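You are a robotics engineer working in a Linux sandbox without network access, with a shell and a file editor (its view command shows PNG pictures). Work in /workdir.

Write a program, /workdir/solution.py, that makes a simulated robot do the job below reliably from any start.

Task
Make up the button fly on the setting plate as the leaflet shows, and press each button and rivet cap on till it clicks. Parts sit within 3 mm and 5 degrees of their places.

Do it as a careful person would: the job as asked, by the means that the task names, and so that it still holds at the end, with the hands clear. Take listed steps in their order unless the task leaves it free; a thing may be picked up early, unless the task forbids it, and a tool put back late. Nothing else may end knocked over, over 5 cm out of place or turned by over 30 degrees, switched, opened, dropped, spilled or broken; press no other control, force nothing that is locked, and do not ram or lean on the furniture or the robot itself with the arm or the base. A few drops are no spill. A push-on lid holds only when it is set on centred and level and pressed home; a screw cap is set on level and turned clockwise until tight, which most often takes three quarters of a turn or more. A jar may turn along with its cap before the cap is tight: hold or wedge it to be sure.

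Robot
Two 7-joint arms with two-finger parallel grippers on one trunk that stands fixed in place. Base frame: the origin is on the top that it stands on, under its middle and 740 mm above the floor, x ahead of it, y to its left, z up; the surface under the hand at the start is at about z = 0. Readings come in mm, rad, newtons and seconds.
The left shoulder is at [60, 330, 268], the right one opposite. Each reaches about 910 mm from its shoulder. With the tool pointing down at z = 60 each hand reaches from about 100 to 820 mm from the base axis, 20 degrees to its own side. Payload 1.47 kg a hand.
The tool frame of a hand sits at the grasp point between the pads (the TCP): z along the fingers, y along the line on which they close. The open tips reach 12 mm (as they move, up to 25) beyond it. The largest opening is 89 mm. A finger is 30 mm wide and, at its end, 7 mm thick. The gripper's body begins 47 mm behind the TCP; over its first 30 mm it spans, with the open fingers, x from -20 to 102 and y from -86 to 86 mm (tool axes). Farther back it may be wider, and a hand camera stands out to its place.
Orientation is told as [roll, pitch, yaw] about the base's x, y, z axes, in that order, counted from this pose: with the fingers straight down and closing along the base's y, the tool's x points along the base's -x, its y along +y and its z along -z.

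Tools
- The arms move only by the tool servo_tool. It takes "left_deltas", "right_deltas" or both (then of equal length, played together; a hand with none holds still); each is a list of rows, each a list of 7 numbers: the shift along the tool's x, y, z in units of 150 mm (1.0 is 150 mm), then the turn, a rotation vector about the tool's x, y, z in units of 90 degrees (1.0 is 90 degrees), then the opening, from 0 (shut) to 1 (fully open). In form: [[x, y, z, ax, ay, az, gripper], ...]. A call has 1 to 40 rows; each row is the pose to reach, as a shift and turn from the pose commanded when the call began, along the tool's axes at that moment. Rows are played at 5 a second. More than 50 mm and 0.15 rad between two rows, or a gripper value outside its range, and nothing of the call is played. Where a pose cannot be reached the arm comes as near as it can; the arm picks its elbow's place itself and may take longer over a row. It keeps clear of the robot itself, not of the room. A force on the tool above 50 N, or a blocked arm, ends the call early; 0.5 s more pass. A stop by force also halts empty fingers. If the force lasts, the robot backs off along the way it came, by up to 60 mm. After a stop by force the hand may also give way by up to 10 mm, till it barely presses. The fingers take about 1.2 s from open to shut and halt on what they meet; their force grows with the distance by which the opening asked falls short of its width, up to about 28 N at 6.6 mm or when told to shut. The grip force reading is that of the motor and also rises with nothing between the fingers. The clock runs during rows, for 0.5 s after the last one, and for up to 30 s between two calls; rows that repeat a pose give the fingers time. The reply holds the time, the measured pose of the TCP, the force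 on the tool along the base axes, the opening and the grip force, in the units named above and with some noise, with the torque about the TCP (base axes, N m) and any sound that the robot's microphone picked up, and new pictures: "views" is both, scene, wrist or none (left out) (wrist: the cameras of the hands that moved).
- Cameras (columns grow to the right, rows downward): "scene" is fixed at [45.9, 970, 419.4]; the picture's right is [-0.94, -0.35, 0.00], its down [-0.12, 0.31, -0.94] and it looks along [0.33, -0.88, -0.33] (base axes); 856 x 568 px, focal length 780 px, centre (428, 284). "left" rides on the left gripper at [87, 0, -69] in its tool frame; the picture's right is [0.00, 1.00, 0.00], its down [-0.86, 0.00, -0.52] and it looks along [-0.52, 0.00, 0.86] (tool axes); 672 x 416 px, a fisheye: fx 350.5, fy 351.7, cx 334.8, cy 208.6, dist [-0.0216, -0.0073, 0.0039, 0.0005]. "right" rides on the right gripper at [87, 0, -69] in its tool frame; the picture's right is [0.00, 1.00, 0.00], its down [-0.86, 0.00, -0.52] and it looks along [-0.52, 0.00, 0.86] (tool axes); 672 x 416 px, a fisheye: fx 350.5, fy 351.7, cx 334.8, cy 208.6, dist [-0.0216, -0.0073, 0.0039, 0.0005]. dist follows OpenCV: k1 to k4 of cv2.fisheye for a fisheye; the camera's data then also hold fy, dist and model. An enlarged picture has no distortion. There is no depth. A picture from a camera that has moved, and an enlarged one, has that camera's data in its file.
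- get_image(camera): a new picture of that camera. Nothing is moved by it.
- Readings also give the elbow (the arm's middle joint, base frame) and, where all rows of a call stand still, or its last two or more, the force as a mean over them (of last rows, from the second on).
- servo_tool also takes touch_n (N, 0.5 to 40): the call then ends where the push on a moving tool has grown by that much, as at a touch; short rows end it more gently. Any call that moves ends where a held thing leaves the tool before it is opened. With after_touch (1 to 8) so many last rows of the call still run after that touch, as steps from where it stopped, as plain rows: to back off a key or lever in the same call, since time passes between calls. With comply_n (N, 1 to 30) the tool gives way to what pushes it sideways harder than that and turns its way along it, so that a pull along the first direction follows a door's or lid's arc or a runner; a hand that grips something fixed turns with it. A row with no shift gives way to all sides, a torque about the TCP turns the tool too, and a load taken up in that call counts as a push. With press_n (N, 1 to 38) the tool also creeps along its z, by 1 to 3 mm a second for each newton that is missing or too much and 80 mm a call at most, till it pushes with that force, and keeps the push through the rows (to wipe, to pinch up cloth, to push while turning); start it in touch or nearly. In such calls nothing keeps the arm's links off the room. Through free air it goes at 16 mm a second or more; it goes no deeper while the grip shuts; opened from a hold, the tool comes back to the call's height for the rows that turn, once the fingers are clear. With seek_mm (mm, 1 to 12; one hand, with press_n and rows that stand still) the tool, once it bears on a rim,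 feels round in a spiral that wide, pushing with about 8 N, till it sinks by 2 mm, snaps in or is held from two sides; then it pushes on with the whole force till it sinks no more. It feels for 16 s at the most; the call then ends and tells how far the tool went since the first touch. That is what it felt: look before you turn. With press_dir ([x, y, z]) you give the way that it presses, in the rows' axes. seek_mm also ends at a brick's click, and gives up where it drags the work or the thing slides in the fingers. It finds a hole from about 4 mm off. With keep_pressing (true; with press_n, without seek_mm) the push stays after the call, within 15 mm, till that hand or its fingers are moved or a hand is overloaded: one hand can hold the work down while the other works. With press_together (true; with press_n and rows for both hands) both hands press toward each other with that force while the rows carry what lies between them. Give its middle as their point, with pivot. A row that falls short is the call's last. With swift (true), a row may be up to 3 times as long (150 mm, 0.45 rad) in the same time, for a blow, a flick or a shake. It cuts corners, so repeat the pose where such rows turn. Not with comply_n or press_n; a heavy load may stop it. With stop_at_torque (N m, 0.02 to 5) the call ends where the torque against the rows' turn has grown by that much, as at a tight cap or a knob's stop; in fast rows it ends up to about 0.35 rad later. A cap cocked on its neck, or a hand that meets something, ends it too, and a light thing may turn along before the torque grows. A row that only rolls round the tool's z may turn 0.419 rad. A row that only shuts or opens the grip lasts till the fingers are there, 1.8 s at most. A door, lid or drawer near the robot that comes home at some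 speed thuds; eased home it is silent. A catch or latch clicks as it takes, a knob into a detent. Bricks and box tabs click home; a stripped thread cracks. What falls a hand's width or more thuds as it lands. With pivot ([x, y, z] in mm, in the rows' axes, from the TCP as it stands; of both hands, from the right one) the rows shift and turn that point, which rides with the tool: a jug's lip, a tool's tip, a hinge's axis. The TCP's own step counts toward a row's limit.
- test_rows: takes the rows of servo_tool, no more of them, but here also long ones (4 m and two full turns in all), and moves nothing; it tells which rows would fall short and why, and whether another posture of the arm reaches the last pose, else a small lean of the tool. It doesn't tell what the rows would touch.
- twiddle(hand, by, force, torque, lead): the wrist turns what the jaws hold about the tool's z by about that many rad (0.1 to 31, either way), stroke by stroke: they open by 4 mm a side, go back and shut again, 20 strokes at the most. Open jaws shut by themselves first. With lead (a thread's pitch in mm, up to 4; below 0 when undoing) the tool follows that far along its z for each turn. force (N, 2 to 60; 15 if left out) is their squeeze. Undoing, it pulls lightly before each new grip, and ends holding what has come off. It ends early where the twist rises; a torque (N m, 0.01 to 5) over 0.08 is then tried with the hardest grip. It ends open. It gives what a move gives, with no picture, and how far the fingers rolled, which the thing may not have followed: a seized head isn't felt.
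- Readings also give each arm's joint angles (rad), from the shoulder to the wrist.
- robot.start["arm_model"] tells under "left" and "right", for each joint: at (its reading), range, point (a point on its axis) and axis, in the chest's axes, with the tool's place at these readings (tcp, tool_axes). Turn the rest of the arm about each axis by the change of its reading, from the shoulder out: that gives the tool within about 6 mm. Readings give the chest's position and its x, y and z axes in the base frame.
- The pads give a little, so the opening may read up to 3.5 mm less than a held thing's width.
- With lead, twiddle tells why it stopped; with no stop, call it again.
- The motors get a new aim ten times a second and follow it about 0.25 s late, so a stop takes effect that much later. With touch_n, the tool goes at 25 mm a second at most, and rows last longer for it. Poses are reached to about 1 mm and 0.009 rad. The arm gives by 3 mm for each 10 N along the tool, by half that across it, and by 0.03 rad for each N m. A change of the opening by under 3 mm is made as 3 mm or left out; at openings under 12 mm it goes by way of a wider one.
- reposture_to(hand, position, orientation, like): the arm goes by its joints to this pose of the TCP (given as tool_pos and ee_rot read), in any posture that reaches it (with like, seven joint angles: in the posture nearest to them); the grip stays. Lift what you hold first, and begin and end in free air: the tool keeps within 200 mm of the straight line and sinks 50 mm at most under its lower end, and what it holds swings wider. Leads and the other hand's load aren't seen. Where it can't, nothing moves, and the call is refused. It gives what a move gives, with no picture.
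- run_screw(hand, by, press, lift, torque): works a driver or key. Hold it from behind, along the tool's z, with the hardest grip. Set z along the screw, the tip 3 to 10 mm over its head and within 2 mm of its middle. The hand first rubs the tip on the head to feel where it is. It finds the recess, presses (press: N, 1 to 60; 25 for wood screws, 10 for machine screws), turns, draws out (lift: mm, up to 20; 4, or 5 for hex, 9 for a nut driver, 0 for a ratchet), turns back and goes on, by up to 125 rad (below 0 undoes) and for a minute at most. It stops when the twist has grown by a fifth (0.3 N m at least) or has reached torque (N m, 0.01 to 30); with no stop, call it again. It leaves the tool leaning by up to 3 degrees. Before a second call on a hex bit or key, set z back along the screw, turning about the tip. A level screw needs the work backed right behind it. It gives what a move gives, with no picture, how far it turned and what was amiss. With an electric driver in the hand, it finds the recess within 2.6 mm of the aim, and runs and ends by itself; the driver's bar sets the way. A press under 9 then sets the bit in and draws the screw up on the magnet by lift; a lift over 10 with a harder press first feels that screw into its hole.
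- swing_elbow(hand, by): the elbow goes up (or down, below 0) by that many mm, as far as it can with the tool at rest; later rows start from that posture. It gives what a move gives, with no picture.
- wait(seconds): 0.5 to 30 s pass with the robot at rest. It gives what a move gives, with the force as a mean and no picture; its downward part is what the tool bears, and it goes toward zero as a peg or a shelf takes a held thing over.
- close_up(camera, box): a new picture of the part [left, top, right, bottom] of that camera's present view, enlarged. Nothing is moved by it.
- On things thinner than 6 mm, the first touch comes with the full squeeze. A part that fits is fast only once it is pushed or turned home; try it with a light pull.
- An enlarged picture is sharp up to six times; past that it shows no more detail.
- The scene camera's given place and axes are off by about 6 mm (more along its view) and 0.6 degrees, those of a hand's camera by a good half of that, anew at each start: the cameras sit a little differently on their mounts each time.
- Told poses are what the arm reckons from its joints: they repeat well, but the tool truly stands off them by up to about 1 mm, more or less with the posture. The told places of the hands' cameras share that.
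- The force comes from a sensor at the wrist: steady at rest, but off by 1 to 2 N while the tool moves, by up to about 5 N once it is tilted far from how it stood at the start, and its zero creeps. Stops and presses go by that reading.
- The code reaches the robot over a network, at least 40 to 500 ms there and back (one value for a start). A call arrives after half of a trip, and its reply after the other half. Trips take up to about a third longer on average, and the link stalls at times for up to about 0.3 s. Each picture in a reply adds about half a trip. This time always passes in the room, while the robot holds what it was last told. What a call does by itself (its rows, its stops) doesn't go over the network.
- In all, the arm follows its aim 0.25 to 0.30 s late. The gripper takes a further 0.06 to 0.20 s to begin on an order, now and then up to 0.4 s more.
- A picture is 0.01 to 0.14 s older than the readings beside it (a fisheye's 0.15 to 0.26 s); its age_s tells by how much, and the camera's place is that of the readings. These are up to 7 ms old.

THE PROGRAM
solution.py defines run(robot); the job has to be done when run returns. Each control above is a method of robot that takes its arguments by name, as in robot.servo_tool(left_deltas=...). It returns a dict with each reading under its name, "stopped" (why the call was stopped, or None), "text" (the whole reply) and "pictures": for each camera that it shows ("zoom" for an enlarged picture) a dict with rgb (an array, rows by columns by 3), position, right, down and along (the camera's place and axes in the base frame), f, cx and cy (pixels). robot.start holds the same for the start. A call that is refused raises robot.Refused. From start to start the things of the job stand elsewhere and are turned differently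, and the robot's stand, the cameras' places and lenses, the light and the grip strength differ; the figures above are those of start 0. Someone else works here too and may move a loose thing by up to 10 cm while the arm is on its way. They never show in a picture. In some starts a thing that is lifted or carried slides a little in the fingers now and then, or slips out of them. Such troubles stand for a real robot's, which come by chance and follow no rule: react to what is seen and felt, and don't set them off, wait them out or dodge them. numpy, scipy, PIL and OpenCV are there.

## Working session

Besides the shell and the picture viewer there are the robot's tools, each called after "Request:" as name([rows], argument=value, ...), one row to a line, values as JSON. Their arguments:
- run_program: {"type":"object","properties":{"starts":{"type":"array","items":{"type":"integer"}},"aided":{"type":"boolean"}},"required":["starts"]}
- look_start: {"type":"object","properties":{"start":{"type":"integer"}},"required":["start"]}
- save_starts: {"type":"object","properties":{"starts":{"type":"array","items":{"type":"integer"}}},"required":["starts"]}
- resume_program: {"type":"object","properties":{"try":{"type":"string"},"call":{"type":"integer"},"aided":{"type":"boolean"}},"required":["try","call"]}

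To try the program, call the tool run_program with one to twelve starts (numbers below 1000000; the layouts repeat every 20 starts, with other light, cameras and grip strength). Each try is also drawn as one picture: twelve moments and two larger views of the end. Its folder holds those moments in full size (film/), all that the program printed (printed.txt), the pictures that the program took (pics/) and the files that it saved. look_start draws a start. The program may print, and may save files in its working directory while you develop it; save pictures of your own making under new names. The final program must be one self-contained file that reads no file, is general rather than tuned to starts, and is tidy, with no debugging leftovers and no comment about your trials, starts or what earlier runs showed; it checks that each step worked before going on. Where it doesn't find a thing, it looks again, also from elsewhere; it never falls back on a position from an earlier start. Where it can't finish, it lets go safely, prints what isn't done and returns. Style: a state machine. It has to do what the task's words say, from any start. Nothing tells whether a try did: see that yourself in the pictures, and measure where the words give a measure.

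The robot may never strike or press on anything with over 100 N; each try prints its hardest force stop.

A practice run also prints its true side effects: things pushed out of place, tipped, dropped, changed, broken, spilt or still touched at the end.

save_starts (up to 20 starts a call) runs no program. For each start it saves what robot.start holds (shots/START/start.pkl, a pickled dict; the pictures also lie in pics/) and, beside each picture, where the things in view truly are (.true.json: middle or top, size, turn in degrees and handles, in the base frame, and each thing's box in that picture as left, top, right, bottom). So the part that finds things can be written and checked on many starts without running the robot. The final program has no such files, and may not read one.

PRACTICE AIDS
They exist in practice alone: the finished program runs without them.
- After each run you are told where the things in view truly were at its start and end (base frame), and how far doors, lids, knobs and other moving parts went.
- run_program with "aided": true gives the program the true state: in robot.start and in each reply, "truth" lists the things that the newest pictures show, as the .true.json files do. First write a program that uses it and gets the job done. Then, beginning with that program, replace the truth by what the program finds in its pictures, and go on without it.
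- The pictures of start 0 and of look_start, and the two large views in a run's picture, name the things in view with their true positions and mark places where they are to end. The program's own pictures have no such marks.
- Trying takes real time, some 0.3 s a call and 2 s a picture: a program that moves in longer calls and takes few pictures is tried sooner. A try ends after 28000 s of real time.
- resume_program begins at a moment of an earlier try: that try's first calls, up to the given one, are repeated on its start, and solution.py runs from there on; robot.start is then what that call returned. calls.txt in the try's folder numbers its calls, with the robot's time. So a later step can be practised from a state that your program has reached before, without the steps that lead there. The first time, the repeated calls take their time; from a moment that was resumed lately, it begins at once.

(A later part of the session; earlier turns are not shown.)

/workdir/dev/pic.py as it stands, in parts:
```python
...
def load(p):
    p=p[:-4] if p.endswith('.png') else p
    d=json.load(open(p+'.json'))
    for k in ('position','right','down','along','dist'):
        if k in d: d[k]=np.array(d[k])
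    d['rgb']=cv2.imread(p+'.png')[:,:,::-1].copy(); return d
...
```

Request:
run_program(starts=[22,26,27,29,30,31,33,34,35,36,25,28], aided=true)

```text
start 22: the program ran to its end; ended at 954 s after 501 calls; force stops 0; side effects: none; picture: runs/010_start22/film.png
truly, at the start (base frame, mm): button tack middle [195.0, -5.0, 15.0], turned -90.0 degrees; button tack middle [207.0, -40.0, 15.0], turned -90.0 degrees; button tack middle [326.0, -147.0, 15.0], turned 30.0 degrees; button tack middle [193.0, -190.0, 6.0], turned -36.0 degrees; button tack middle [225.0, -190.0, 6.0], turned -66.0 degrees; rivet post middle [391.0, 64.0, 16.0], turned 15.0 degrees; rivet post middle [326.0, 25.0, 16.0], turned -40.0 degrees; denim fly piece middle [349.0, 373.0, 25.0], turned -90.0 degrees; leather patch middle [410.0, -40.0, 23.0], turned 0.0 degrees; jeans button middle [260.0, 0.0, 14.0], turned -90.0 degrees; jeans button middle [171.0, 88.0, 14.0], turned -62.0 degrees; jeans button middle [324.0, -98.0, 14.0], turned 17.0 degrees; jeans button middle [451.0, -130.0, 14.0], turned 52.0 degrees; jeans button middle [138.0, -56.0, 5.0], turned 79.0 degrees; rivet cap middle [435.0, -183.0, 6.0], turned 180.0 degrees; rivet cap middle [361.0, -171.0, 13.0], turned 127.0 degrees
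truly, at the end (base frame, mm): rivet post middle [227.0, 231.0, 26.0], turned -19.0 degrees; denim fly piece middle [269.0, 153.0, 23.0], turned -90.0 degrees; leather patch middle [248.0, 230.0, 26.0], turned -90.0 degrees; jeans button middle [314.0, 230.0, 30.0], turned -50.0 degrees; jeans button middle [314.0, 154.0, 30.0], turned -102.0 degrees; jeans button middle [315.0, 116.0, 30.0], turned 17.0 degrees; jeans button middle [315.0, 192.0, 30.0], turned 53.0 degrees; jeans button middle [315.0, 79.0, 30.0], turned 156.0 degrees; rivet cap middle [227.0, 231.0, 32.0], turned -93.0 degrees; rivet cap middle [270.0, 230.0, 32.0], turned 148.0 degrees; small blue jeans middle [348.0, 684.0, 30.0], its own corners (two of the hem, then the upper outer ends) [[342.0, 695.0, 2.0], [265.0, 687.0, 6.0], [246.0, 630.0, 16.0], [343.0, 743.0, 61.0]], the middle of its top edge [352.0, 672.0, 37.0], 22% lying open
lower: the tack stops 1.0 mm above its seat
set_down: reposture_to was refused: it found no way there; nothing moved
The button fly is made up.
clock 954 real 1775 views 128

start 26: the program ran to its end; ended at 1725 s after 987 calls; force stops 0; side effects: none; picture: runs/010_start26/film.png
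truly, at the start (base frame, mm): button tack middle [195.0, -5.0, 15.0], turned -90.0 degrees; button tack middle [207.0, -40.0, 15.0], turned -90.0 degrees; button tack middle [269.0, -174.0, 15.0], turned 10.0 degrees; button tack middle [123.0, -160.0, 6.0], turned 92.0 degrees; rivet post middle [458.0, 195.0, 16.0], turned 109.0 degrees; rivet post middle [474.0, 13.0, 3.0], turned -103.0 degrees; denim fly piece middle [350.0, 373.0, 25.0], turned -90.0 degrees; leather patch middle [410.0, -40.0, 23.0], turned 0.0 degrees; jeans button middle [260.0, 0.0, 14.0], turned -90.0 degrees; jeans button middle [353.0, -68.0, 14.0], turned 52.0 degrees; jeans button middle [372.0, -111.0, 14.0], turned -98.0 degrees; jeans button middle [424.0, -129.0, 14.0], turned 79.0 degrees; jeans button middle [452.0, -87.0, 14.0], turned -135.0 degrees; rivet cap middle [152.0, -68.0, 4.0], turned -105.0 degrees; rivet cap middle [385.0, -184.0, 6.0], turned -180.0 degrees; button fly leaflet middle [590.0, 144.0, 133.0], turned -92.0 degrees
truly, at the end (base frame, mm): button tack middle [315.0, 192.0, 25.0], turned -46.0 degrees; button tack middle [315.0, 230.0, 25.0], turned -77.0 degrees; button tack middle [315.0, 154.0, 25.0], turned 45.0 degrees; button tack middle [315.0, 116.0, 25.0], turned 121.0 degrees; button tack middle [315.0, 78.0, 25.0], turned 114.0 degrees; rivet post middle [271.0, 230.0, 26.0], turned 139.0 degrees; rivet post middle [228.0, 230.0, 26.0], turned -42.0 degrees; denim fly piece middle [270.0, 154.0, 23.0], turned -90.0 degrees; leather patch middle [250.0, 231.0, 26.0], turned 90.0 degrees; jeans button middle [315.0, 78.0, 30.0], turned -101.0 degrees; jeans button middle [315.0, 154.0, 30.0], turned 23.0 degrees; jeans button middle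 [315.0, 116.0, 30.0], turned -78.0 degrees; jeans button middle [315.0, 230.0, 30.0], turned 148.0 degrees; jeans button middle [315.0, 192.0, 30.0], turned -135.0 degrees; rivet cap middle [271.0, 230.0, 32.0], turned -114.0 degrees; rivet cap middle [228.0, 230.0, 32.0], turned -26.0 degrees
lower: the tack stops 1.0 mm above its seat
study: the tack is no longer where it was
approach: there is no way to take the rivet post
approach: the button is no longer where it was
The button fly is made up.
clock 1725 real 2850 views 296

start 27: the program ran to its end; ended at 833 s after 468 calls; force stops 0; side effects: none; picture: runs/010_start27/film.png
truly, at the start (base frame, mm): button tack middle [195.0, -5.0, 15.0], turned -90.0 degrees; button tack middle [207.0, -40.0, 15.0], turned -90.0 degrees; button tack middle [147.0, -5.0, 3.0], turned 22.0 degrees; button tack middle [109.0, -90.0, 6.0], turned 95.0 degrees; button tack middle [187.0, -194.0, 6.0], turned 134.0 degrees; rivet post middle [423.0, 193.0, 16.0], turned 45.0 degrees; rivet post middle [377.0, 61.0, 16.0], turned -154.0 degrees; denim fly piece middle [350.0, 373.0, 25.0], turned -90.0 degrees; leather patch middle [410.0, -40.0, 23.0], turned 0.0 degrees; jeans button middle [260.0, 0.0, 14.0], turned -90.0 degrees; jeans button middle [438.0, -96.0, 14.0], turned 119.0 degrees; jeans button middle [304.0, -86.0, 14.0], turned 7.0 degrees; jeans button middle [357.0, -179.0, 14.0], turned 96.0 degrees; jeans button middle [378.0, -87.0, 14.0], turned 110.0 degrees; rivet cap middle [385.0, -148.0, 13.0], turned -13.0 degrees; rivet cap middle [151.0, 63.0, 4.0], turned 27.0 degrees
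truly, at the end (base frame, mm): button tack middle [315.0, 230.0, 25.0], turned -90.0 degrees; button tack middle [315.0, 192.0, 25.0], turned -90.0 degrees; button tack middle [315.0, 78.0, 25.0], turned -151.0 degrees; button tack middle [315.0, 117.0, 25.0], turned 105.0 degrees; button tack middle [315.0, 155.0, 25.0], turned 174.0 degrees; rivet post middle [228.0, 231.0, 26.0], turned -154.0 degrees; denim fly piece middle [269.0, 154.0, 23.0], turned -90.0 degrees; leather patch middle [249.0, 231.0, 26.0], turned -90.0 degrees; jeans button middle [315.0, 155.0, 30.0], turned -120.0 degrees; jeans button middle [315.0, 230.0, 30.0], turned -161.0 degrees; jeans button middle [315.0, 117.0, 30.0], turned 7.0 degrees; jeans button middle [315.0, 78.0, 30.0], turned 116.0 degrees; jeans button middle [315.0, 192.0, 30.0], turned 90.0 degrees; rivet cap middle [271.0, 230.0, 33.0], turned 35.0 degrees; rivet cap middle [228.0, 231.0, 32.0], turned 20.0 degrees; small blue jeans middle [349.0, 684.0, 30.0], its own corners (two of the hem, then the upper outer ends) [[342.0, 695.0, 2.0], [266.0, 687.0, 6.0], [246.0, 630.0, 16.0], [343.0, 743.0, 61.0]], the middle of its top edge [352.0, 671.0, 37.0], 22% lying open
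lower: the tack stops 1.1 mm above its seat
The button fly is made up.
clock 832 real 1737 views 140

start 29: the program ran to its end; ended at 2858 s after 1430 calls; force stops 0; side effects: none; picture: runs/010_start29/film.png
truly, at the start (base frame, mm): button tack middle [245.0, -55.0, 15.0], turned -90.0 degrees; button tack middle [257.0, -90.0, 15.0], turned -90.0 degrees; button tack middle [469.0, -197.0, 15.0], turned -6.0 degrees; button tack middle [281.0, -265.0, 6.0], turned 58.0 degrees; button tack middle [174.0, -182.0, 6.0], turned -147.0 degrees; rivet post middle [521.0, 217.0, 7.0], turned -114.0 degrees; rivet post middle [472.0, 0.0, 16.0], turned 42.0 degrees; denim fly piece middle [399.0, 323.0, 25.0], turned -90.0 degrees; leather patch middle [460.0, -90.0, 23.0], turned 0.0 degrees; jeans button middle [310.0, -50.0, 14.0], turned -90.0 degrees; jeans button middle [370.0, -165.0, 14.0], turned -151.0 degrees; jeans button middle [376.0, -225.0, 14.0], turned -52.0 degrees; jeans button middle [199.0, -79.0, 7.0], turned 48.0 degrees; jeans button middle [302.0, -148.0, 14.0], turned -119.0 degrees; rivet cap middle [349.0, -26.0, 13.0], turned -168.0 degrees; rivet cap middle [479.0, -142.0, 13.0], turned 28.0 degrees
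truly, at the end (base frame, mm): button tack middle [365.0, 180.0, 25.0], turned -20.0 degrees; button tack middle [365.0, 142.0, 25.0], turned -30.0 degrees; button tack middle [365.0, 28.0, 25.0], turned -8.0 degrees; button tack middle [365.0, 66.0, 25.0], turned 97.0 degrees; button tack middle [365.0, 104.0, 25.0], turned -76.0 degrees; rivet post middle [521.0, 217.0, 7.0], turned -114.0 degrees; rivet post middle [319.0, 180.0, 26.0], turned 53.0 degrees; denim fly piece middle [399.0, 323.0, 25.0], turned -90.0 degrees; leather patch middle [460.0, -90.0, 23.0], turned 0.0 degrees; jeans button middle [310.0, -50.0, 14.0], turned -90.0 degrees; jeans button middle [370.0, -165.0, 14.0], turned -151.0 degrees; jeans button middle [376.0, -225.0, 14.0], turned -52.0 degrees; jeans button middle [199.0, -79.0, 7.0], turned 48.0 degrees; jeans button middle [302.0, -148.0, 14.0], turned -119.0 degrees; rivet cap middle [349.0, -26.0, 13.0], turned -168.0 degrees; rivet cap middle [479.0, -142.0, 13.0], turned 28.0 degrees
study: the rivet post is no longer where it was
search: no rivet post is to be found
study: the rivet post is no longer where it was
study: the rivet post is no longer where it was
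study: the rivet post is no longer where it was
study: the rivet post is no longer where it was
study: the rivet post is no longer where it was
search: no rivet post is to be found
approach: the rivet cap is no longer where it was
pick: the fingers read 0.0 mm on the rivet cap
study: the rivet post is no longer where it was
search: no rivet post is to be found
Not fitted: 1 x rivet post, 1 x denim, 1 x leather patch, 5 x button, 2 x rivet cap
clock 2858 real 3862 views 742

start 30: the program ran to its end; ended at 1064 s after 597 calls; force stops 0; side effects: none; picture: runs/010_start30/film.png
truly, at the start (base frame, mm): button tack middle [245.0, -55.0, 15.0], turned -90.0 degrees; button tack middle [257.0, -90.0, 15.0], turned -90.0 degrees; button tack middle [414.0, -132.0, 15.0], turned 133.0 degrees; button tack middle [216.0, -201.0, 15.0], turned 66.0 degrees; button tack middle [143.0, -133.0, 6.0], turned -10.0 degrees; rivet post middle [445.0, 36.0, 16.0], turned 74.0 degrees; rivet post middle [469.0, -5.0, 16.0], turned -25.0 degrees; denim fly piece middle [399.0, 323.0, 25.0], turned -90.0 degrees; leather patch middle [460.0, -90.0, 23.0], turned 0.0 degrees; jeans button middle [310.0, -50.0, 14.0], turned -90.0 degrees; jeans button middle [349.0, -39.0, 14.0], turned -175.0 degrees; jeans button middle [411.0, -244.0, 5.0], turned 174.0 degrees; jeans button middle [457.0, -142.0, 14.0], turned -68.0 degrees; jeans button middle [186.0, -106.0, 5.0], turned 75.0 degrees; rivet cap middle [425.0, -189.0, 13.0], turned 38.0 degrees; rivet cap middle [325.0, -220.0, 13.0], turned 148.0 degrees
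truly, at the end (base frame, mm): rivet post middle [278.0, 181.0, 26.0], turned -74.0 degrees; denim fly piece middle [319.0, 103.0, 23.0], turned -90.0 degrees; leather patch middle [298.0, 180.0, 26.0], turned 90.0 degrees; jeans button middle [364.0, 66.0, 30.0], turned 24.0 degrees; jeans button middle [365.0, 180.0, 30.0], turned 145.0 degrees; jeans button middle [364.0, 104.0, 30.0], turned -140.0 degrees; jeans button middle [364.0, 142.0, 30.0], turned -88.0 degrees; jeans button middle [365.0, 28.0, 30.0], turned -51.0 degrees; rivet cap middle [319.0, 180.0, 32.0], turned 49.0 degrees; rivet cap middle [278.0, 181.0, 32.0], turned 158.0 degrees; small blue jeans middle [399.0, 634.0, 30.0], its own corners (two of the hem, then the upper outer ends) [[392.0, 645.0, 2.0], [315.0, 637.0, 6.0], [296.0, 580.0, 16.0], [393.0, 693.0, 61.0]], the middle of its top edge [402.0, 622.0, 37.0], 22% lying open
approach: the tack is no longer where it was
carry: stopped (left hand): the held thing left the tool; the commanded pose is now the measured one
set_down: stopped (right hand): the held thing left the tool; the commanded pose is now the measured one
The button fly is made up.
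clock 1064 real 1947 views 148

start 31: the program ran to its end; ended at 1867 s after 1049 calls; force stops 0; side effects: none; picture: runs/010_start31/film.png
truly, at the start (base frame, mm): button tack middle [245.0, -55.0, 15.0], turned -90.0 degrees; button tack middle [257.0, -90.0, 15.0], turned -90.0 degrees; button tack middle [333.0, -135.0, 15.0], turned -32.0 degrees; button tack middle [270.0, -312.0, 6.0], turned -154.0 degrees; button tack middle [273.0, -345.0, 6.0], turned 67.0 degrees; rivet post middle [419.0, 204.0, 16.0], turned -62.0 degrees; rivet post middle [450.0, 111.0, 16.0], turned -28.0 degrees; denim fly piece middle [400.0, 323.0, 25.0], turned -90.0 degrees; leather patch middle [460.0, -90.0, 23.0], turned 0.0 degrees; jeans button middle [310.0, -50.0, 14.0], turned -90.0 degrees; jeans button middle [433.0, -170.0, 14.0], turned 150.0 degrees; jeans button middle [491.0, -214.0, 14.0], turned 45.0 degrees; jeans button middle [395.0, -212.0, 14.0], turned 106.0 degrees; jeans button middle [517.0, -130.0, 7.0], turned 132.0 degrees; rivet cap middle [519.0, -170.0, 6.0], turned -87.0 degrees; rivet cap middle [437.0, -242.0, 4.0], turned 85.0 degrees
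truly, at the end (base frame, mm): button tack middle [365.0, 105.0, 25.0], turned -40.0 degrees; button tack middle [365.0, 180.0, 25.0], turned -19.0 degrees; button tack middle [365.0, 142.0, 25.0], turned -20.0 degrees; button tack middle [365.0, 66.0, 25.0], turned -90.0 degrees; button tack middle [364.0, 29.0, 25.0], turned 13.0 degrees; rivet post middle [278.0, 180.0, 26.0], turned -71.0 degrees; rivet post middle [320.0, 180.0, 26.0], turned 32.0 degrees; denim fly piece middle [320.0, 103.0, 23.0], turned -90.0 degrees; leather patch middle [299.0, 180.0, 26.0], turned 91.0 degrees; jeans button middle [365.0, 180.0, 30.0], turned -119.0 degrees; jeans button middle [365.0, 142.0, 30.0], turned 150.0 degrees; jeans button middle [365.0, 66.0, 30.0], turned 85.0 degrees; jeans button middle [365.0, 105.0, 30.0], turned 105.0 degrees; jeans button middle [364.0, 29.0, 30.0], turned -170.0 degrees; rivet cap middle [278.0, 180.0, 32.0], turned 114.0 degrees; rivet cap middle [320.0, 180.0, 32.0], turned 144.0 degrees
check: the rivet post does not sit right
approach: the rivet post is no longer where it was
lower: the rivet post stops 0.7 mm above its seat
The button fly is made up.
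clock 1867 real 2932 views 298

start 33: the program ran to its end; ended at 1086 s after 574 calls; force stops 0; side effects: none; picture: runs/010_start33/film.png
truly, at the start (base frame, mm): button tack middle [245.0, -5.0, 15.0], turned -90.0 degrees; button tack middle [257.0, -40.0, 15.0], turned -90.0 degrees; button tack middle [225.0, 174.0, 15.0], turned 65.0 degrees; button tack middle [142.0, -110.0, 6.0], turned 144.0 degrees; button tack middle [259.0, -194.0, 3.0], turned -68.0 degrees; rivet post middle [509.0, 146.0, 16.0], turned -57.0 degrees; rivet post middle [432.0, 176.0, 16.0], turned 33.0 degrees; denim fly piece middle [400.0, 373.0, 25.0], turned -90.0 degrees; leather patch middle [460.0, -40.0, 23.0], turned 0.0 degrees; jeans button middle [310.0, 0.0, 14.0], turned -90.0 degrees; jeans button middle [377.0, -179.0, 14.0], turned -130.0 degrees; jeans button middle [211.0, 14.0, 14.0], turned 70.0 degrees; jeans button middle [432.0, -78.0, 14.0], turned -174.0 degrees; jeans button middle [428.0, -162.0, 14.0], turned -90.0 degrees; rivet cap middle [214.0, 52.0, 13.0], turned -52.0 degrees; rivet cap middle [441.0, -125.0, 13.0], turned -127.0 degrees
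truly, at the end (base frame, mm): button tack middle [365.0, 192.0, 25.0], turned -31.0 degrees; button tack middle [365.0, 154.0, 25.0], turned -80.0 degrees; button tack middle [366.0, 116.0, 25.0], turned 26.0 degrees; button tack middle [365.0, 230.0, 25.0], turned -153.0 degrees; button tack middle [365.0, 78.0, 25.0], turned 33.0 degrees; rivet post middle [278.0, 230.0, 26.0], turned -15.0 degrees; rivet post middle [320.0, 231.0, 26.0], turned 12.0 degrees; denim fly piece middle [320.0, 154.0, 23.0], turned -90.0 degrees; leather patch middle [300.0, 231.0, 26.0], turned 91.0 degrees; jeans button middle [365.0, 230.0, 30.0], turned -49.0 degrees; jeans button middle [365.0, 154.0, 30.0], turned -70.0 degrees; jeans button middle [365.0, 78.0, 30.0], turned 58.0 degrees; jeans button middle [365.0, 192.0, 30.0], turned 166.0 degrees; jeans button middle [366.0, 116.0, 30.0], turned -39.0 degrees; rivet cap middle [278.0, 230.0, 32.0], turned -73.0 degrees; rivet cap middle [320.0, 231.0, 32.0], turned -118.0 degrees
pick: stopped in row 6 (left hand): the held thing left the tool; the commanded pose is now the measured one
study: the tack is no longer where it was
The button fly is made up.
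clock 1086 real 2014 views 172

start 34: the program ran to its end; ended at 868 s after 455 calls; force stops 0; side effects: none; picture: runs/010_start34/film.png
truly, at the start (base frame, mm): button tack middle [195.0, -55.0, 15.0], turned -90.0 degrees; button tack middle [207.0, -90.0, 15.0], turned -90.0 degrees; button tack middle [175.0, 100.0, 15.0], turned 146.0 degrees; button tack middle [211.0, -238.0, 6.0], turned 29.0 degrees; button tack middle [169.0, -181.0, 15.0], turned 115.0 degrees; rivet post middle [389.0, -2.0, 16.0], turned 25.0 degrees; rivet post middle [410.0, 84.0, 16.0], turned -16.0 degrees; denim fly piece middle [349.0, 323.0, 25.0], turned -90.0 degrees; leather patch middle [410.0, -90.0, 23.0], turned 0.0 degrees; jeans button middle [260.0, -50.0, 14.0], turned -90.0 degrees; jeans button middle [383.0, -238.0, 6.0], turned -52.0 degrees; jeans button middle [153.0, -42.0, 7.0], turned 72.0 degrees; jeans button middle [267.0, -129.0, 14.0], turned -54.0 degrees; jeans button middle [246.0, -242.0, 5.0], turned -177.0 degrees; rivet cap middle [333.0, -224.0, 13.0], turned 147.0 degrees; rivet cap middle [352.0, -180.0, 13.0], turned 158.0 degrees
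truly, at the end (base frame, mm): button tack middle [316.0, 181.0, 25.0], turned -78.0 degrees; button tack middle [316.0, 142.0, 25.0], turned -79.0 degrees; button tack middle [316.0, 105.0, 25.0], turned 114.0 degrees; rivet post middle [271.0, 181.0, 26.0], turned 77.0 degrees; rivet post middle [229.0, 181.0, 26.0], turned 33.0 degrees; denim fly piece middle [271.0, 104.0, 23.0], turned -90.0 degrees; leather patch middle [251.0, 181.0, 26.0], turned 90.0 degrees; jeans button middle [316.0, 181.0, 30.0], turned -49.0 degrees; jeans button middle [316.0, 67.0, 30.0], turned -1.0 degrees; jeans button middle [316.0, 28.0, 30.0], turned -3.0 degrees; jeans button middle [316.0, 142.0, 30.0], turned -84.0 degrees; jeans button middle [316.0, 105.0, 30.0], turned 143.0 degrees; rivet cap middle [229.0, 181.0, 32.0], turned 167.0 degrees; rivet cap middle [271.0, 181.0, 32.0], turned -144.0 degrees; small blue jeans middle [349.0, 634.0, 30.0], its own corners (two of the hem, then the upper outer ends) [[342.0, 645.0, 2.0], [265.0, 637.0, 6.0], [246.0, 580.0, 16.0], [343.0, 693.0, 61.0]], the middle of its top edge [352.0, 622.0, 37.0], 22% lying open
lower: the tack stops 1.4 mm above its seat
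approach: the rivet post is no longer where it was
The button fly is made up.
clock 868 real 1673 views 135

start 35: the program ran to its end; ended at 1632 s after 771 calls; force stops 0; side effects: none; picture: runs/010_start35/film.png
truly, at the start (base frame, mm): button tack middle [245.0, -55.0, 15.0], turned -90.0 degrees; button tack middle [257.0, -90.0, 15.0], turned -90.0 degrees; button tack middle [224.0, 27.0, 15.0], turned -111.0 degrees; button tack middle [278.0, -238.0, 8.0], turned -25.0 degrees; button tack middle [104.0, -178.0, 6.0], turned 13.0 degrees; rivet post middle [474.0, 37.0, 16.0], turned -13.0 degrees; rivet post middle [481.0, 162.0, 16.0], turned -175.0 degrees; denim fly piece middle [400.0, 323.0, 25.0], turned -90.0 degrees; leather patch middle [460.0, -90.0, 23.0], turned 0.0 degrees; jeans button middle [310.0, -50.0, 14.0], turned -90.0 degrees; jeans button middle [216.0, -104.0, 14.0], turned -76.0 degrees; jeans button middle [502.0, -135.0, 14.0], turned -51.0 degrees; jeans button middle [400.0, -197.0, 14.0], turned 94.0 degrees; jeans button middle [315.0, -238.0, 6.0], turned -141.0 degrees; rivet cap middle [422.0, -129.0, 13.0], turned -52.0 degrees; rivet cap middle [357.0, -215.0, 13.0], turned -161.0 degrees
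truly, at the end (base frame, mm): rivet post middle [320.0, 179.0, 26.0], turned -55.0 degrees; rivet post middle [278.0, 180.0, 26.0], turned -157.0 degrees; denim fly piece middle [319.0, 103.0, 23.0], turned -91.0 degrees; leather patch middle [300.0, 181.0, 26.0], turned 89.0 degrees; jeans button middle [366.0, 180.0, 30.0], turned -119.0 degrees; jeans button middle [365.0, 142.0, 30.0], turned 6.0 degrees; jeans button middle [365.0, 65.0, 30.0], turned -41.0 degrees; jeans button middle [364.0, 104.0, 30.0], turned 64.0 degrees; jeans button middle [365.0, 28.0, 30.0], turned -91.0 degrees; rivet cap middle [320.0, 179.0, 32.0], turned 15.0 degrees; rivet cap middle [278.0, 180.0, 33.0], turned 144.0 degrees; small blue jeans middle [399.0, 634.0, 30.0], its own corners (two of the hem, then the upper outer ends) [[392.0, 645.0, 2.0], [316.0, 637.0, 6.0], [296.0, 580.0, 16.0], [393.0, 693.0, 61.0]], the middle of its top edge [402.0, 621.0, 37.0], 22% lying open
lower: the tack stops 1.1 mm above its seat
lower: the tack stops 1.4 mm above its seat
lower: the rivet post stops 2.0 mm above its seat
lower: the rivet post stops 1.6 mm above its seat
pick: the fingers read 0.0 mm on the button
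The button fly is made up.
clock 1631 real 2769 views 217

start 36: the program ran to its end; ended at 1373 s after 743 calls; force stops 0; side effects: none; picture: runs/010_start36/film.png
truly, at the start (base frame, mm): button tack middle [245.0, -55.0, 15.0], turned -90.0 degrees; button tack middle [257.0, -90.0, 15.0], turned -90.0 degrees; button tack middle [353.0, -67.0, 15.0], turned -98.0 degrees; button tack middle [290.0, -272.0, 6.0], turned 83.0 degrees; button tack middle [178.0, -328.0, 6.0], turned 50.0 degrees; rivet post middle [411.0, -90.0, 16.0], turned 96.0 degrees; rivet post middle [509.0, -37.0, 16.0], turned 29.0 degrees; denim fly piece middle [399.0, 323.0, 25.0], turned -90.0 degrees; leather patch middle [460.0, -90.0, 23.0], turned 0.0 degrees; jeans button middle [310.0, -50.0, 14.0], turned -90.0 degrees; jeans button middle [368.0, -186.0, 14.0], turned -70.0 degrees; jeans button middle [359.0, -132.0, 14.0], turned 171.0 degrees; jeans button middle [488.0, -129.0, 14.0], turned -61.0 degrees; jeans button middle [472.0, -183.0, 14.0], turned 7.0 degrees; rivet cap middle [398.0, -234.0, 6.0], turned 0.0 degrees; rivet cap middle [423.0, -154.0, 13.0], turned -132.0 degrees
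truly, at the end (base frame, mm): button tack middle [365.0, 142.0, 25.0], turned -130.0 degrees; button tack middle [365.0, 104.0, 25.0], turned -142.0 degrees; button tack middle [365.0, 181.0, 25.0], turned -118.0 degrees; button tack middle [365.0, 66.0, 25.0], turned 54.0 degrees; button tack middle [178.0, -328.0, 6.0], turned 50.0 degrees; rivet post middle [411.0, -90.0, 16.0], turned 96.0 degrees; rivet post middle [509.0, -37.0, 16.0], turned 29.0 degrees; denim fly piece middle [399.0, 323.0, 25.0], turned -90.0 degrees; leather patch middle [460.0, -90.0, 23.0], turned 0.0 degrees; jeans button middle [310.0, -50.0, 14.0], turned -90.0 degrees; jeans button middle [368.0, -186.0, 14.0], turned -70.0 degrees; jeans button middle [359.0, -132.0, 14.0], turned 171.0 degrees; jeans button middle [488.0, -129.0, 14.0], turned -61.0 degrees; jeans button middle [472.0, -183.0, 14.0], turned 7.0 degrees; rivet cap middle [398.0, -234.0, 6.0], turned 0.0 degrees; rivet cap middle [423.0, -154.0, 13.0], turned -132.0 degrees
approach: reposture_to was refused: it found no way there; nothing moved
approach: reposture_to was refused: it found no way there; nothing moved
approach: reposture_to was refused: it found no way there; nothing moved
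approach: reposture_to was refused: it found no way there; nothing moved
approach: reposture_to was refused: it found no way there; nothing moved
search: no tack is to be found
approach: reposture_to was refused: it found no way there; nothing moved
approach: reposture_to was refused: it found no way there; nothing moved
approach: reposture_to was refused: it found no way there; nothing moved
approach: reposture_to was refused: it found no way there; nothing moved
approach: reposture_to was refused: it found no way there; nothing moved
search: no tack is to be found
approach: reposture_to was refused: it found no way there; nothing moved
approach: reposture_to was refused: it found no way there; nothing moved
Not fitted: 1 x tack, 2 x rivet post, 1 x denim, 1 x leather patch, 5 x button, 2 x rivet cap
clock 1373 real 1982 views 338

start 25: the program ran to its end; ended at 604 s after 421 calls; force stops 0; side effects: none; picture: runs/010_start25/film.png
truly, at the start (base frame, mm): button tack middle [195.0, -55.0, 15.0], turned -90.0 degrees; button tack middle [207.0, -90.0, 15.0], turned -90.0 degrees; button tack middle [363.0, -189.0, 15.0], turned 151.0 degrees; button tack middle [55.0, -221.0, 6.0], turned 58.0 degrees; button tack middle [143.0, -134.0, 6.0], turned -34.0 degrees; rivet post middle [305.0, -105.0, 16.0], turned 171.0 degrees; rivet post middle [361.0, -68.0, 16.0], turned 51.0 degrees; denim fly piece middle [350.0, 323.0, 25.0], turned -90.0 degrees; leather patch middle [410.0, -90.0, 23.0], turned 0.0 degrees; jeans button middle [260.0, -50.0, 14.0], turned -90.0 degrees; jeans button middle [246.0, -243.0, 5.0], turned -111.0 degrees; jeans button middle [331.0, -144.0, 14.0], turned 144.0 degrees; jeans button middle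 [400.0, -135.0, 14.0], turned -108.0 degrees; jeans button middle [322.0, -221.0, 14.0], turned 149.0 degrees; rivet cap middle [411.0, -221.0, 13.0], turned -85.0 degrees; rivet cap middle [422.0, -172.0, 13.0], turned -128.0 degrees
truly, at the end (base frame, mm): button tack middle [315.0, 142.0, 25.0], turned -80.0 degrees; button tack middle [315.0, 180.0, 25.0], turned -92.0 degrees; button tack middle [315.0, 104.0, 25.0], turned 120.0 degrees; button tack middle [55.0, -221.0, 6.0], turned 58.0 degrees; button tack middle [315.0, 66.0, 25.0], turned 25.0 degrees; rivet post middle [305.0, -105.0, 16.0], turned 171.0 degrees; rivet post middle [361.0, -68.0, 16.0], turned 51.0 degrees; denim fly piece middle [349.0, 323.0, 25.0], turned -90.0 degrees; leather patch middle [410.0, -90.0, 23.0], turned 0.0 degrees; jeans button middle [260.0, -50.0, 14.0], turned -90.0 degrees; jeans button middle [246.0, -243.0, 5.0], turned -111.0 degrees; jeans button middle [331.0, -144.0, 14.0], turned 144.0 degrees; jeans button middle [400.0, -135.0, 14.0], turned -108.0 degrees; jeans button middle [322.0, -221.0, 14.0], turned 149.0 degrees; rivet cap middle [411.0, -221.0, 13.0], turned -85.0 degrees; rivet cap middle [422.0, -172.0, 13.0], turned -128.0 degrees
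study: reposture_to was refused: it found no way there; nothing moved
study: reposture_to was refused: it found no way there; nothing moved
study: reposture_to was refused: it found no way there; nothing moved
study: reposture_to was refused: it found no way there; nothing moved
study: reposture_to was refused: it found no way there; nothing moved
study: reposture_to was refused: it found no way there; nothing moved
study: reposture_to was refused: it found no way there; nothing moved
study: reposture_to was refused: it found no way there; nothing moved
study: reposture_to was refused: it found no way there; nothing moved
study: reposture_to was refused: it found no way there; nothing moved
study: reposture_to was refused: it found no way there; nothing moved
study: reposture_to was refused: it found no way there; nothing moved
study: reposture_to was refused: it found no way there; nothing moved
study: reposture_to was refused: it found no way there; nothing moved
Not fitted: 1 x tack, 2 x rivet post, 1 x denim, 1 x leather patch, 5 x button, 2 x rivet cap
clock 604 real 1144 views 184

start 28: the program ran to its end; ended at 1100 s after 751 calls; force stops 0; side effects: none; picture: runs/010_start28/film.png
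truly, at the start (base frame, mm): button tack middle [195.0, -105.0, 15.0], turned -90.0 degrees; button tack middle [207.0, -140.0, 15.0], turned -90.0 degrees; button tack middle [364.0, -202.0, 15.0], turned -90.0 degrees; button tack middle [218.0, -316.0, 6.0], turned -98.0 degrees; rivet post middle [421.0, -65.0, 16.0], turned 108.0 degrees; rivet post middle [454.0, -149.0, 16.0], turned 25.0 degrees; denim fly piece middle [349.0, 273.0, 25.0], turned -90.0 degrees; leather patch middle [410.0, -140.0, 23.0], turned 0.0 degrees; jeans button middle [260.0, -100.0, 14.0], turned -90.0 degrees; jeans button middle [301.0, -139.0, 14.0], turned -131.0 degrees; jeans button middle [149.0, -132.0, 5.0], turned -53.0 degrees; jeans button middle [439.0, -224.0, 14.0], turned -111.0 degrees; jeans button middle [300.0, -84.0, 14.0], turned 36.0 degrees; rivet cap middle [166.0, -72.0, 13.0], turned -82.0 degrees; rivet cap middle [357.0, -292.0, 4.0], turned 112.0 degrees; button fly leaflet middle [587.0, 84.0, 133.0], turned -91.0 degrees
truly, at the end (base frame, mm): button tack middle [58.0, -225.0, 6.0], turned -61.0 degrees; rivet post middle [421.0, -65.0, 16.0], turned 108.0 degrees; rivet post middle [454.0, -149.0, 16.0], turned 25.0 degrees; denim fly piece middle [349.0, 273.0, 25.0], turned -90.0 degrees; leather patch middle [410.0, -140.0, 23.0], turned 0.0 degrees; jeans button middle [260.0, -100.0, 14.0], turned -90.0 degrees; jeans button middle [301.0, -139.0, 14.0], turned -131.0 degrees; jeans button middle [149.0, -132.0, 5.0], turned -53.0 degrees; jeans button middle [439.0, -224.0, 14.0], turned -111.0 degrees; jeans button middle [300.0, -84.0, 14.0], turned 36.0 degrees; rivet cap middle [166.0, -72.0, 13.0], turned -82.0 degrees;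 rivet cap middle [357.0, -292.0, 4.0], turned 112.0 degrees; small blue jeans middle [349.0, 584.0, 30.0], its own corners (two of the hem, then the upper outer ends) [[342.0, 595.0, 2.0], [265.0, 587.0, 6.0], [246.0, 530.0, 16.0], [343.0, 643.0, 61.0]], the middle of its top edge [352.0, 572.0, 37.0], 22% lying open
study: reposture_to was refused: it found no way there; nothing moved
study: reposture_to was refused: it found no way there; nothing moved
study: reposture_to was refused: it found no way there; nothing moved
study: reposture_to was refused: it found no way there; nothing moved
study: reposture_to was refused: it found no way there; nothing moved
search: no tack is to be found
study: reposture_to was refused: it found no way there; nothing moved
study: reposture_to was refused: it found no way there; nothing moved
study: reposture_to was refused: it found no way there; nothing moved
study: reposture_to was refused: it found no way there; nothing moved
study: reposture_to was refused: it found no way there; nothing moved
search: no tack is to be found
study: reposture_to was refused: it found no way there; nothing moved
study: reposture_to was refused: it found no way there; nothing moved
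Not fitted: 1 x tack, 2 x rivet post, 1 x denim, 1 x leather patch, 5 x button, 2 x rivet cap
clock 1100 real 1839 views 351
```

```bash
cd /workdir/runs; for s in 22 26 27 29 30 31 33 34 35 36 25 28; do echo == $s; grep REFUSED 010_start$s/log.txt | sed 's/reposture_to was refused: //; s/  */ /g' | cut -c1-150 | head -7; done; python -c "
import pickle;s=pickle.load(open('010_start25/start.pkl','rb'));print(s['arm_model']['left']['range'],s['arm_model']['right']['range'])"
```

```text
== 22
 90.8 REFUSED left [ 1.28 -0.26 0.02 2.3 -0.15 1.38 2.66] [ 1.52 0.2 0. 1.81 -0.29 1.3 2.14] [ 147.39 -158.26 224.66] it found no way there; nothing m
 716.8 REFUSED right [ 1.18 -0.05 0.1 2.54 0.03 1. 0.03] [ 0.55 0.58 0. 1.99 1.58 1.08 -2.51] [439.62 115.22 85.08] it found no way there; nothing mov
== 26
 129.6 REFUSED left [ 0.05 -0.31 0.02 2.43 -0.36 0.99 1.57] [-0.33 -1.1 0. 2.85 -0.1 1.69 2.81] [158.72 391.94 207.2 ] it found no way there; nothing 
== 27
 121.7 REFUSED left [ 0.07 -0.24 0.01 2.4 -0.38 0.96 1.6 ] [-0.32 -1.08 0. 2.84 -0.1 1.69 2.83] [162.81 390.27 207.13] it found no way there; nothing 
== 29
 159.3 REFUSED left [ 1.37 0.32 0.04 1.76 -0.26 0.82 0.77] [ 0.92 -1.28 0. 2.88 -0.12 1.82 2.73] [135.85 283.32 211.74] it found no way there; nothing
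 159.3 REFUSED left [ 1.37 0.32 0.04 1.76 -0.26 0.82 0.77] [ 1.57 -1.13 0. 2.84 -0.08 1.74 2.87] [ 82.02 224.1 211.74] it found no way there; nothing 
 174.7 REFUSED left [ 0.52 -0.62 0.03 2.59 -0.14 1.06 1.71] [-0.28 -1.58 0. 2.85 -0.01 1.89 2.6 ] [139.2 354.89 246.72] it found no way there; nothing
1037.4 REFUSED right [ 0.6 0.01 -0.3 1.99 0. 1.15 1.95] [-0.33 -1.16 0. 2.85 -0.07 1.64 2.81] [ 175.55 -388.19 211.93] it found no way there; nothing 
1040.2 REFUSED left [ 0.79 0.09 -1.15 1.5 -0.01 1.65 0.52] [-0.58 -1.49 0. 2.91 -0.05 1.75 2.03] [144.71 399.52 224.98] it found no way there; nothing
== 30
 106.3 REFUSED left [ 0.74 -0.28 -0.01 2.34 -0.1 1.08 1.56] [ 0.5 -1.09 0. 2.82 -0.09 1.72 2.86] [169.8 296.54 214.97] it found no way there; nothing 
 109.2 REFUSED left [ 0.88 -0.95 0.05 2.79 -0.21 1.49 2.25] [ 1.42 0.35 0. 1.72 -0.16 0.78 0.47] [ 173.57 -289.43 214.97] it found no way there; nothi
== 31
 105.5 REFUSED left [1.09 0.13 0.04 2.21 0.03 0.84 0.58] [ 0.54 -1.06 0. 2.82 -0.08 1.69 2.9 ] [172.93 285.46 212.7 ] it found no way there; nothing m
== 33
 138.3 REFUSED left [ 1.3 -0.07 0.06 2.28 -0.03 0.61 0.08] [-0.06 -1.08 0. 2.83 -0.1 1.69 2.83] [176.08 361.83 209.3 ] it found no way there; nothing 
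== 34
== 35
 159.6 REFUSED left [ 1.29 0.21 0.04 1.95 -0.02 0.67 0.04] [ 0.53 -1.08 0. 2.83 -0.08 1.69 2.89] [170.57 288.94 208.43] it found no way there; nothing
 159.6 REFUSED left [ 1.29 0.21 0.04 1.95 -0.02 0.67 0.04] [ 1.69 -1.54 0. 2.9 -0.01 1.8 2.47] [ 51.37 231.78 230.32] it found no way there; nothing m
== 36
 342.5 REFUSED left [ 0.64 0.06 0.05 2.47 -0. 0.61 -2.1 ] [ 1.38 0.84 0. 1.26 -0. 1.05 -0.98] [ 184.3 -322.5 74.96] it found no way there; nothing mov
 385.9 REFUSED left [ 1.21 -0. -0.31 2. -0. 1.14 -0.54] [ 1.39 0.82 0. 1.28 -0. 1.04 -0.54] [ 181.14 -320.38 74.96] it found no way there; nothing mov
 417.5 REFUSED left [ 0.92 0. -0.02 2. 0. 1.14 -1.96] [ 1.39 0.89 0. 1.16 -0. 1.09 -2.46] [ 184.69 -334.64 74.96] it found no way there; nothing moved
 450.1 REFUSED left [ 1.26 0.68 0.02 1.13 -0.07 1.31 1.29] [ 1.4 0.83 0. 1.27 -0. 1.04 0.79] [ 170.12 -323.33 74.96] it found no way there; nothing mo
 495.6 REFUSED left [ 1.29 -0. -0.39 2.01 -0. 1.13 0.27] [ 1.39 0.82 0. 1.29 -0. 1.04 -0.01] [ 176.59 -319.93 74.96] it found no way there; nothing mo
 655.8 REFUSED right [ 0.55 -0.09 0.01 2.29 -0.26 0.7 0.74] [ 1.37 0.72 0. 1.16 0.17 0.99 -0.54] [178.54 384.63 210.05] it found no way there; nothing
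 678.3 REFUSED left [ 0.78 0.07 -1.12 1.5 -0.02 1.65 -2.57] [-1.13 -1.47 0. 2.84 0.01 1.79 -2.7 ] [107.24 425.05 246.75] it found no way there; nothin
== 25
 241.2 REFUSED left [ 0.78 -0.08 0.03 2.63 0. 0.59 0.28] [1.51 0.33 0. 1.92 0.45 0.87 1.48] [ 33.26 -223.17 137.77] it found no way there; nothing mov
 258.9 REFUSED left [ 0.81 -0.09 0.05 2.44 0.01 0.84 0.07] [1.54 0.2 0. 1.75 0.08 1.15 2.03] [ 61.06 -213.59 246.53] it found no way there; nothing mo
 263.4 REFUSED left [ 1.4 0.27 0.04 1.76 -0.06 1.06 0.68] [1.51 0.34 0. 1.91 0.45 0.87 1.48] [ 33.8 -223.44 137.77] it found no way there; nothing mov
 284.9 REFUSED left [ 1.42 0.1 -0.02 2.02 0.12 0.83 -0.5 ] [1.51 0.33 0. 1.92 0.45 0.87 1.48] [ 33.25 -223.15 137.77] it found no way there; nothing m
 307.1 REFUSED left [ 0.81 -0.09 0.05 2.45 0.04 0.83 0.31] [ 1.61 0. 0. 2.04 -0.06 0.95 0.34] [ 46.68 -175.67 241.96] it found no way there; nothing m
 311.2 REFUSED left [ 1.08 -0.04 0.33 2.24 0.1 0.62 -0.23] [1.51 0.34 0. 1.91 0.45 0.87 1.48] [ 33.42 -223.49 137.77] it found no way there; nothing m
 327.9 REFUSED left [ 0.89 -0.09 -0.02 2.46 -0.07 0.77 -1.69] [1.54 0.1 0. 1.88 0.14 0.97 2.52] [ 53.26 -218.43 260.22] it found no way there; nothing
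== 28
 143.6 REFUSED right [ 0.98 0.61 -0.01 1.32 0.13 0.92 -0.4 ] [ 1.37 0.26 0. 1.87 0.2 0.74 -0.59] [156.18 261.45 208.22] it found no way there; nothing
 152.9 REFUSED left [ 1.31 -0. -0.41 2. 0. 1.13 2.58] [ 1.55 -1.13 0. 2.83 -0.09 1.74 2.85] [ 84.8 223.97 213.63] it found no way there; nothing moved
 162.4 REFUSED left [ 0.48 -0.34 0.01 2.7 0.05 0.73 2.56] [ 1.36 0.47 0. 1.54 0.19 0.86 -0.58] [ 174.79 -324.08 213.63] it found no way there; nothing
 174.1 REFUSED left [ 0.99 -0.16 0. 2.24 -0.34 1.15 1.93] [ 0.19 -1.55 0. 2.84 -0.01 1.87 2.54] [146.45 315.98 248.41] it found no way there; nothing 
 174.1 REFUSED left [ 0.99 -0.16 0. 2.24 -0.34 1.15 1.93] [1.51 0.32 0. 1.96 0.46 0.76 1.71] [ 44.28 -234.76 136.46] it found no way there; nothing mo
 467.5 REFUSED left [ 0.91 0.04 -0. 2.49 0. 0.61 1.17] [1.51 0.32 0. 1.96 0.46 0.76 1.71] [ 44.56 -233.93 136.46] it found no way there; nothing moved
 503.0 REFUSED left [ 0.95 -0. -0.04 2. -0. 1.13 1.06] [1.51 0.32 0. 1.96 0.46 0.76 1.71] [ 44.02 -234.81 136.46] it found no way there; nothing moved
[[-3.05433, 3.05433], [-2.02458, 2.05949], [-3.05433, 3.05433], [-0.05236, 3.15905], [-3.05433, 3.05433], [-1.65806, 3.10669], [-3.05433, 3.05433]] [[-3.05433, 3.05433], [-2.02458, 2.05949], [-3.05433, 3.05433], [-0.05236, 3.15905], [-3.05433, 3.05433], [-1.65806, 3.10669], [-3.05433, 3.05433]]
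```

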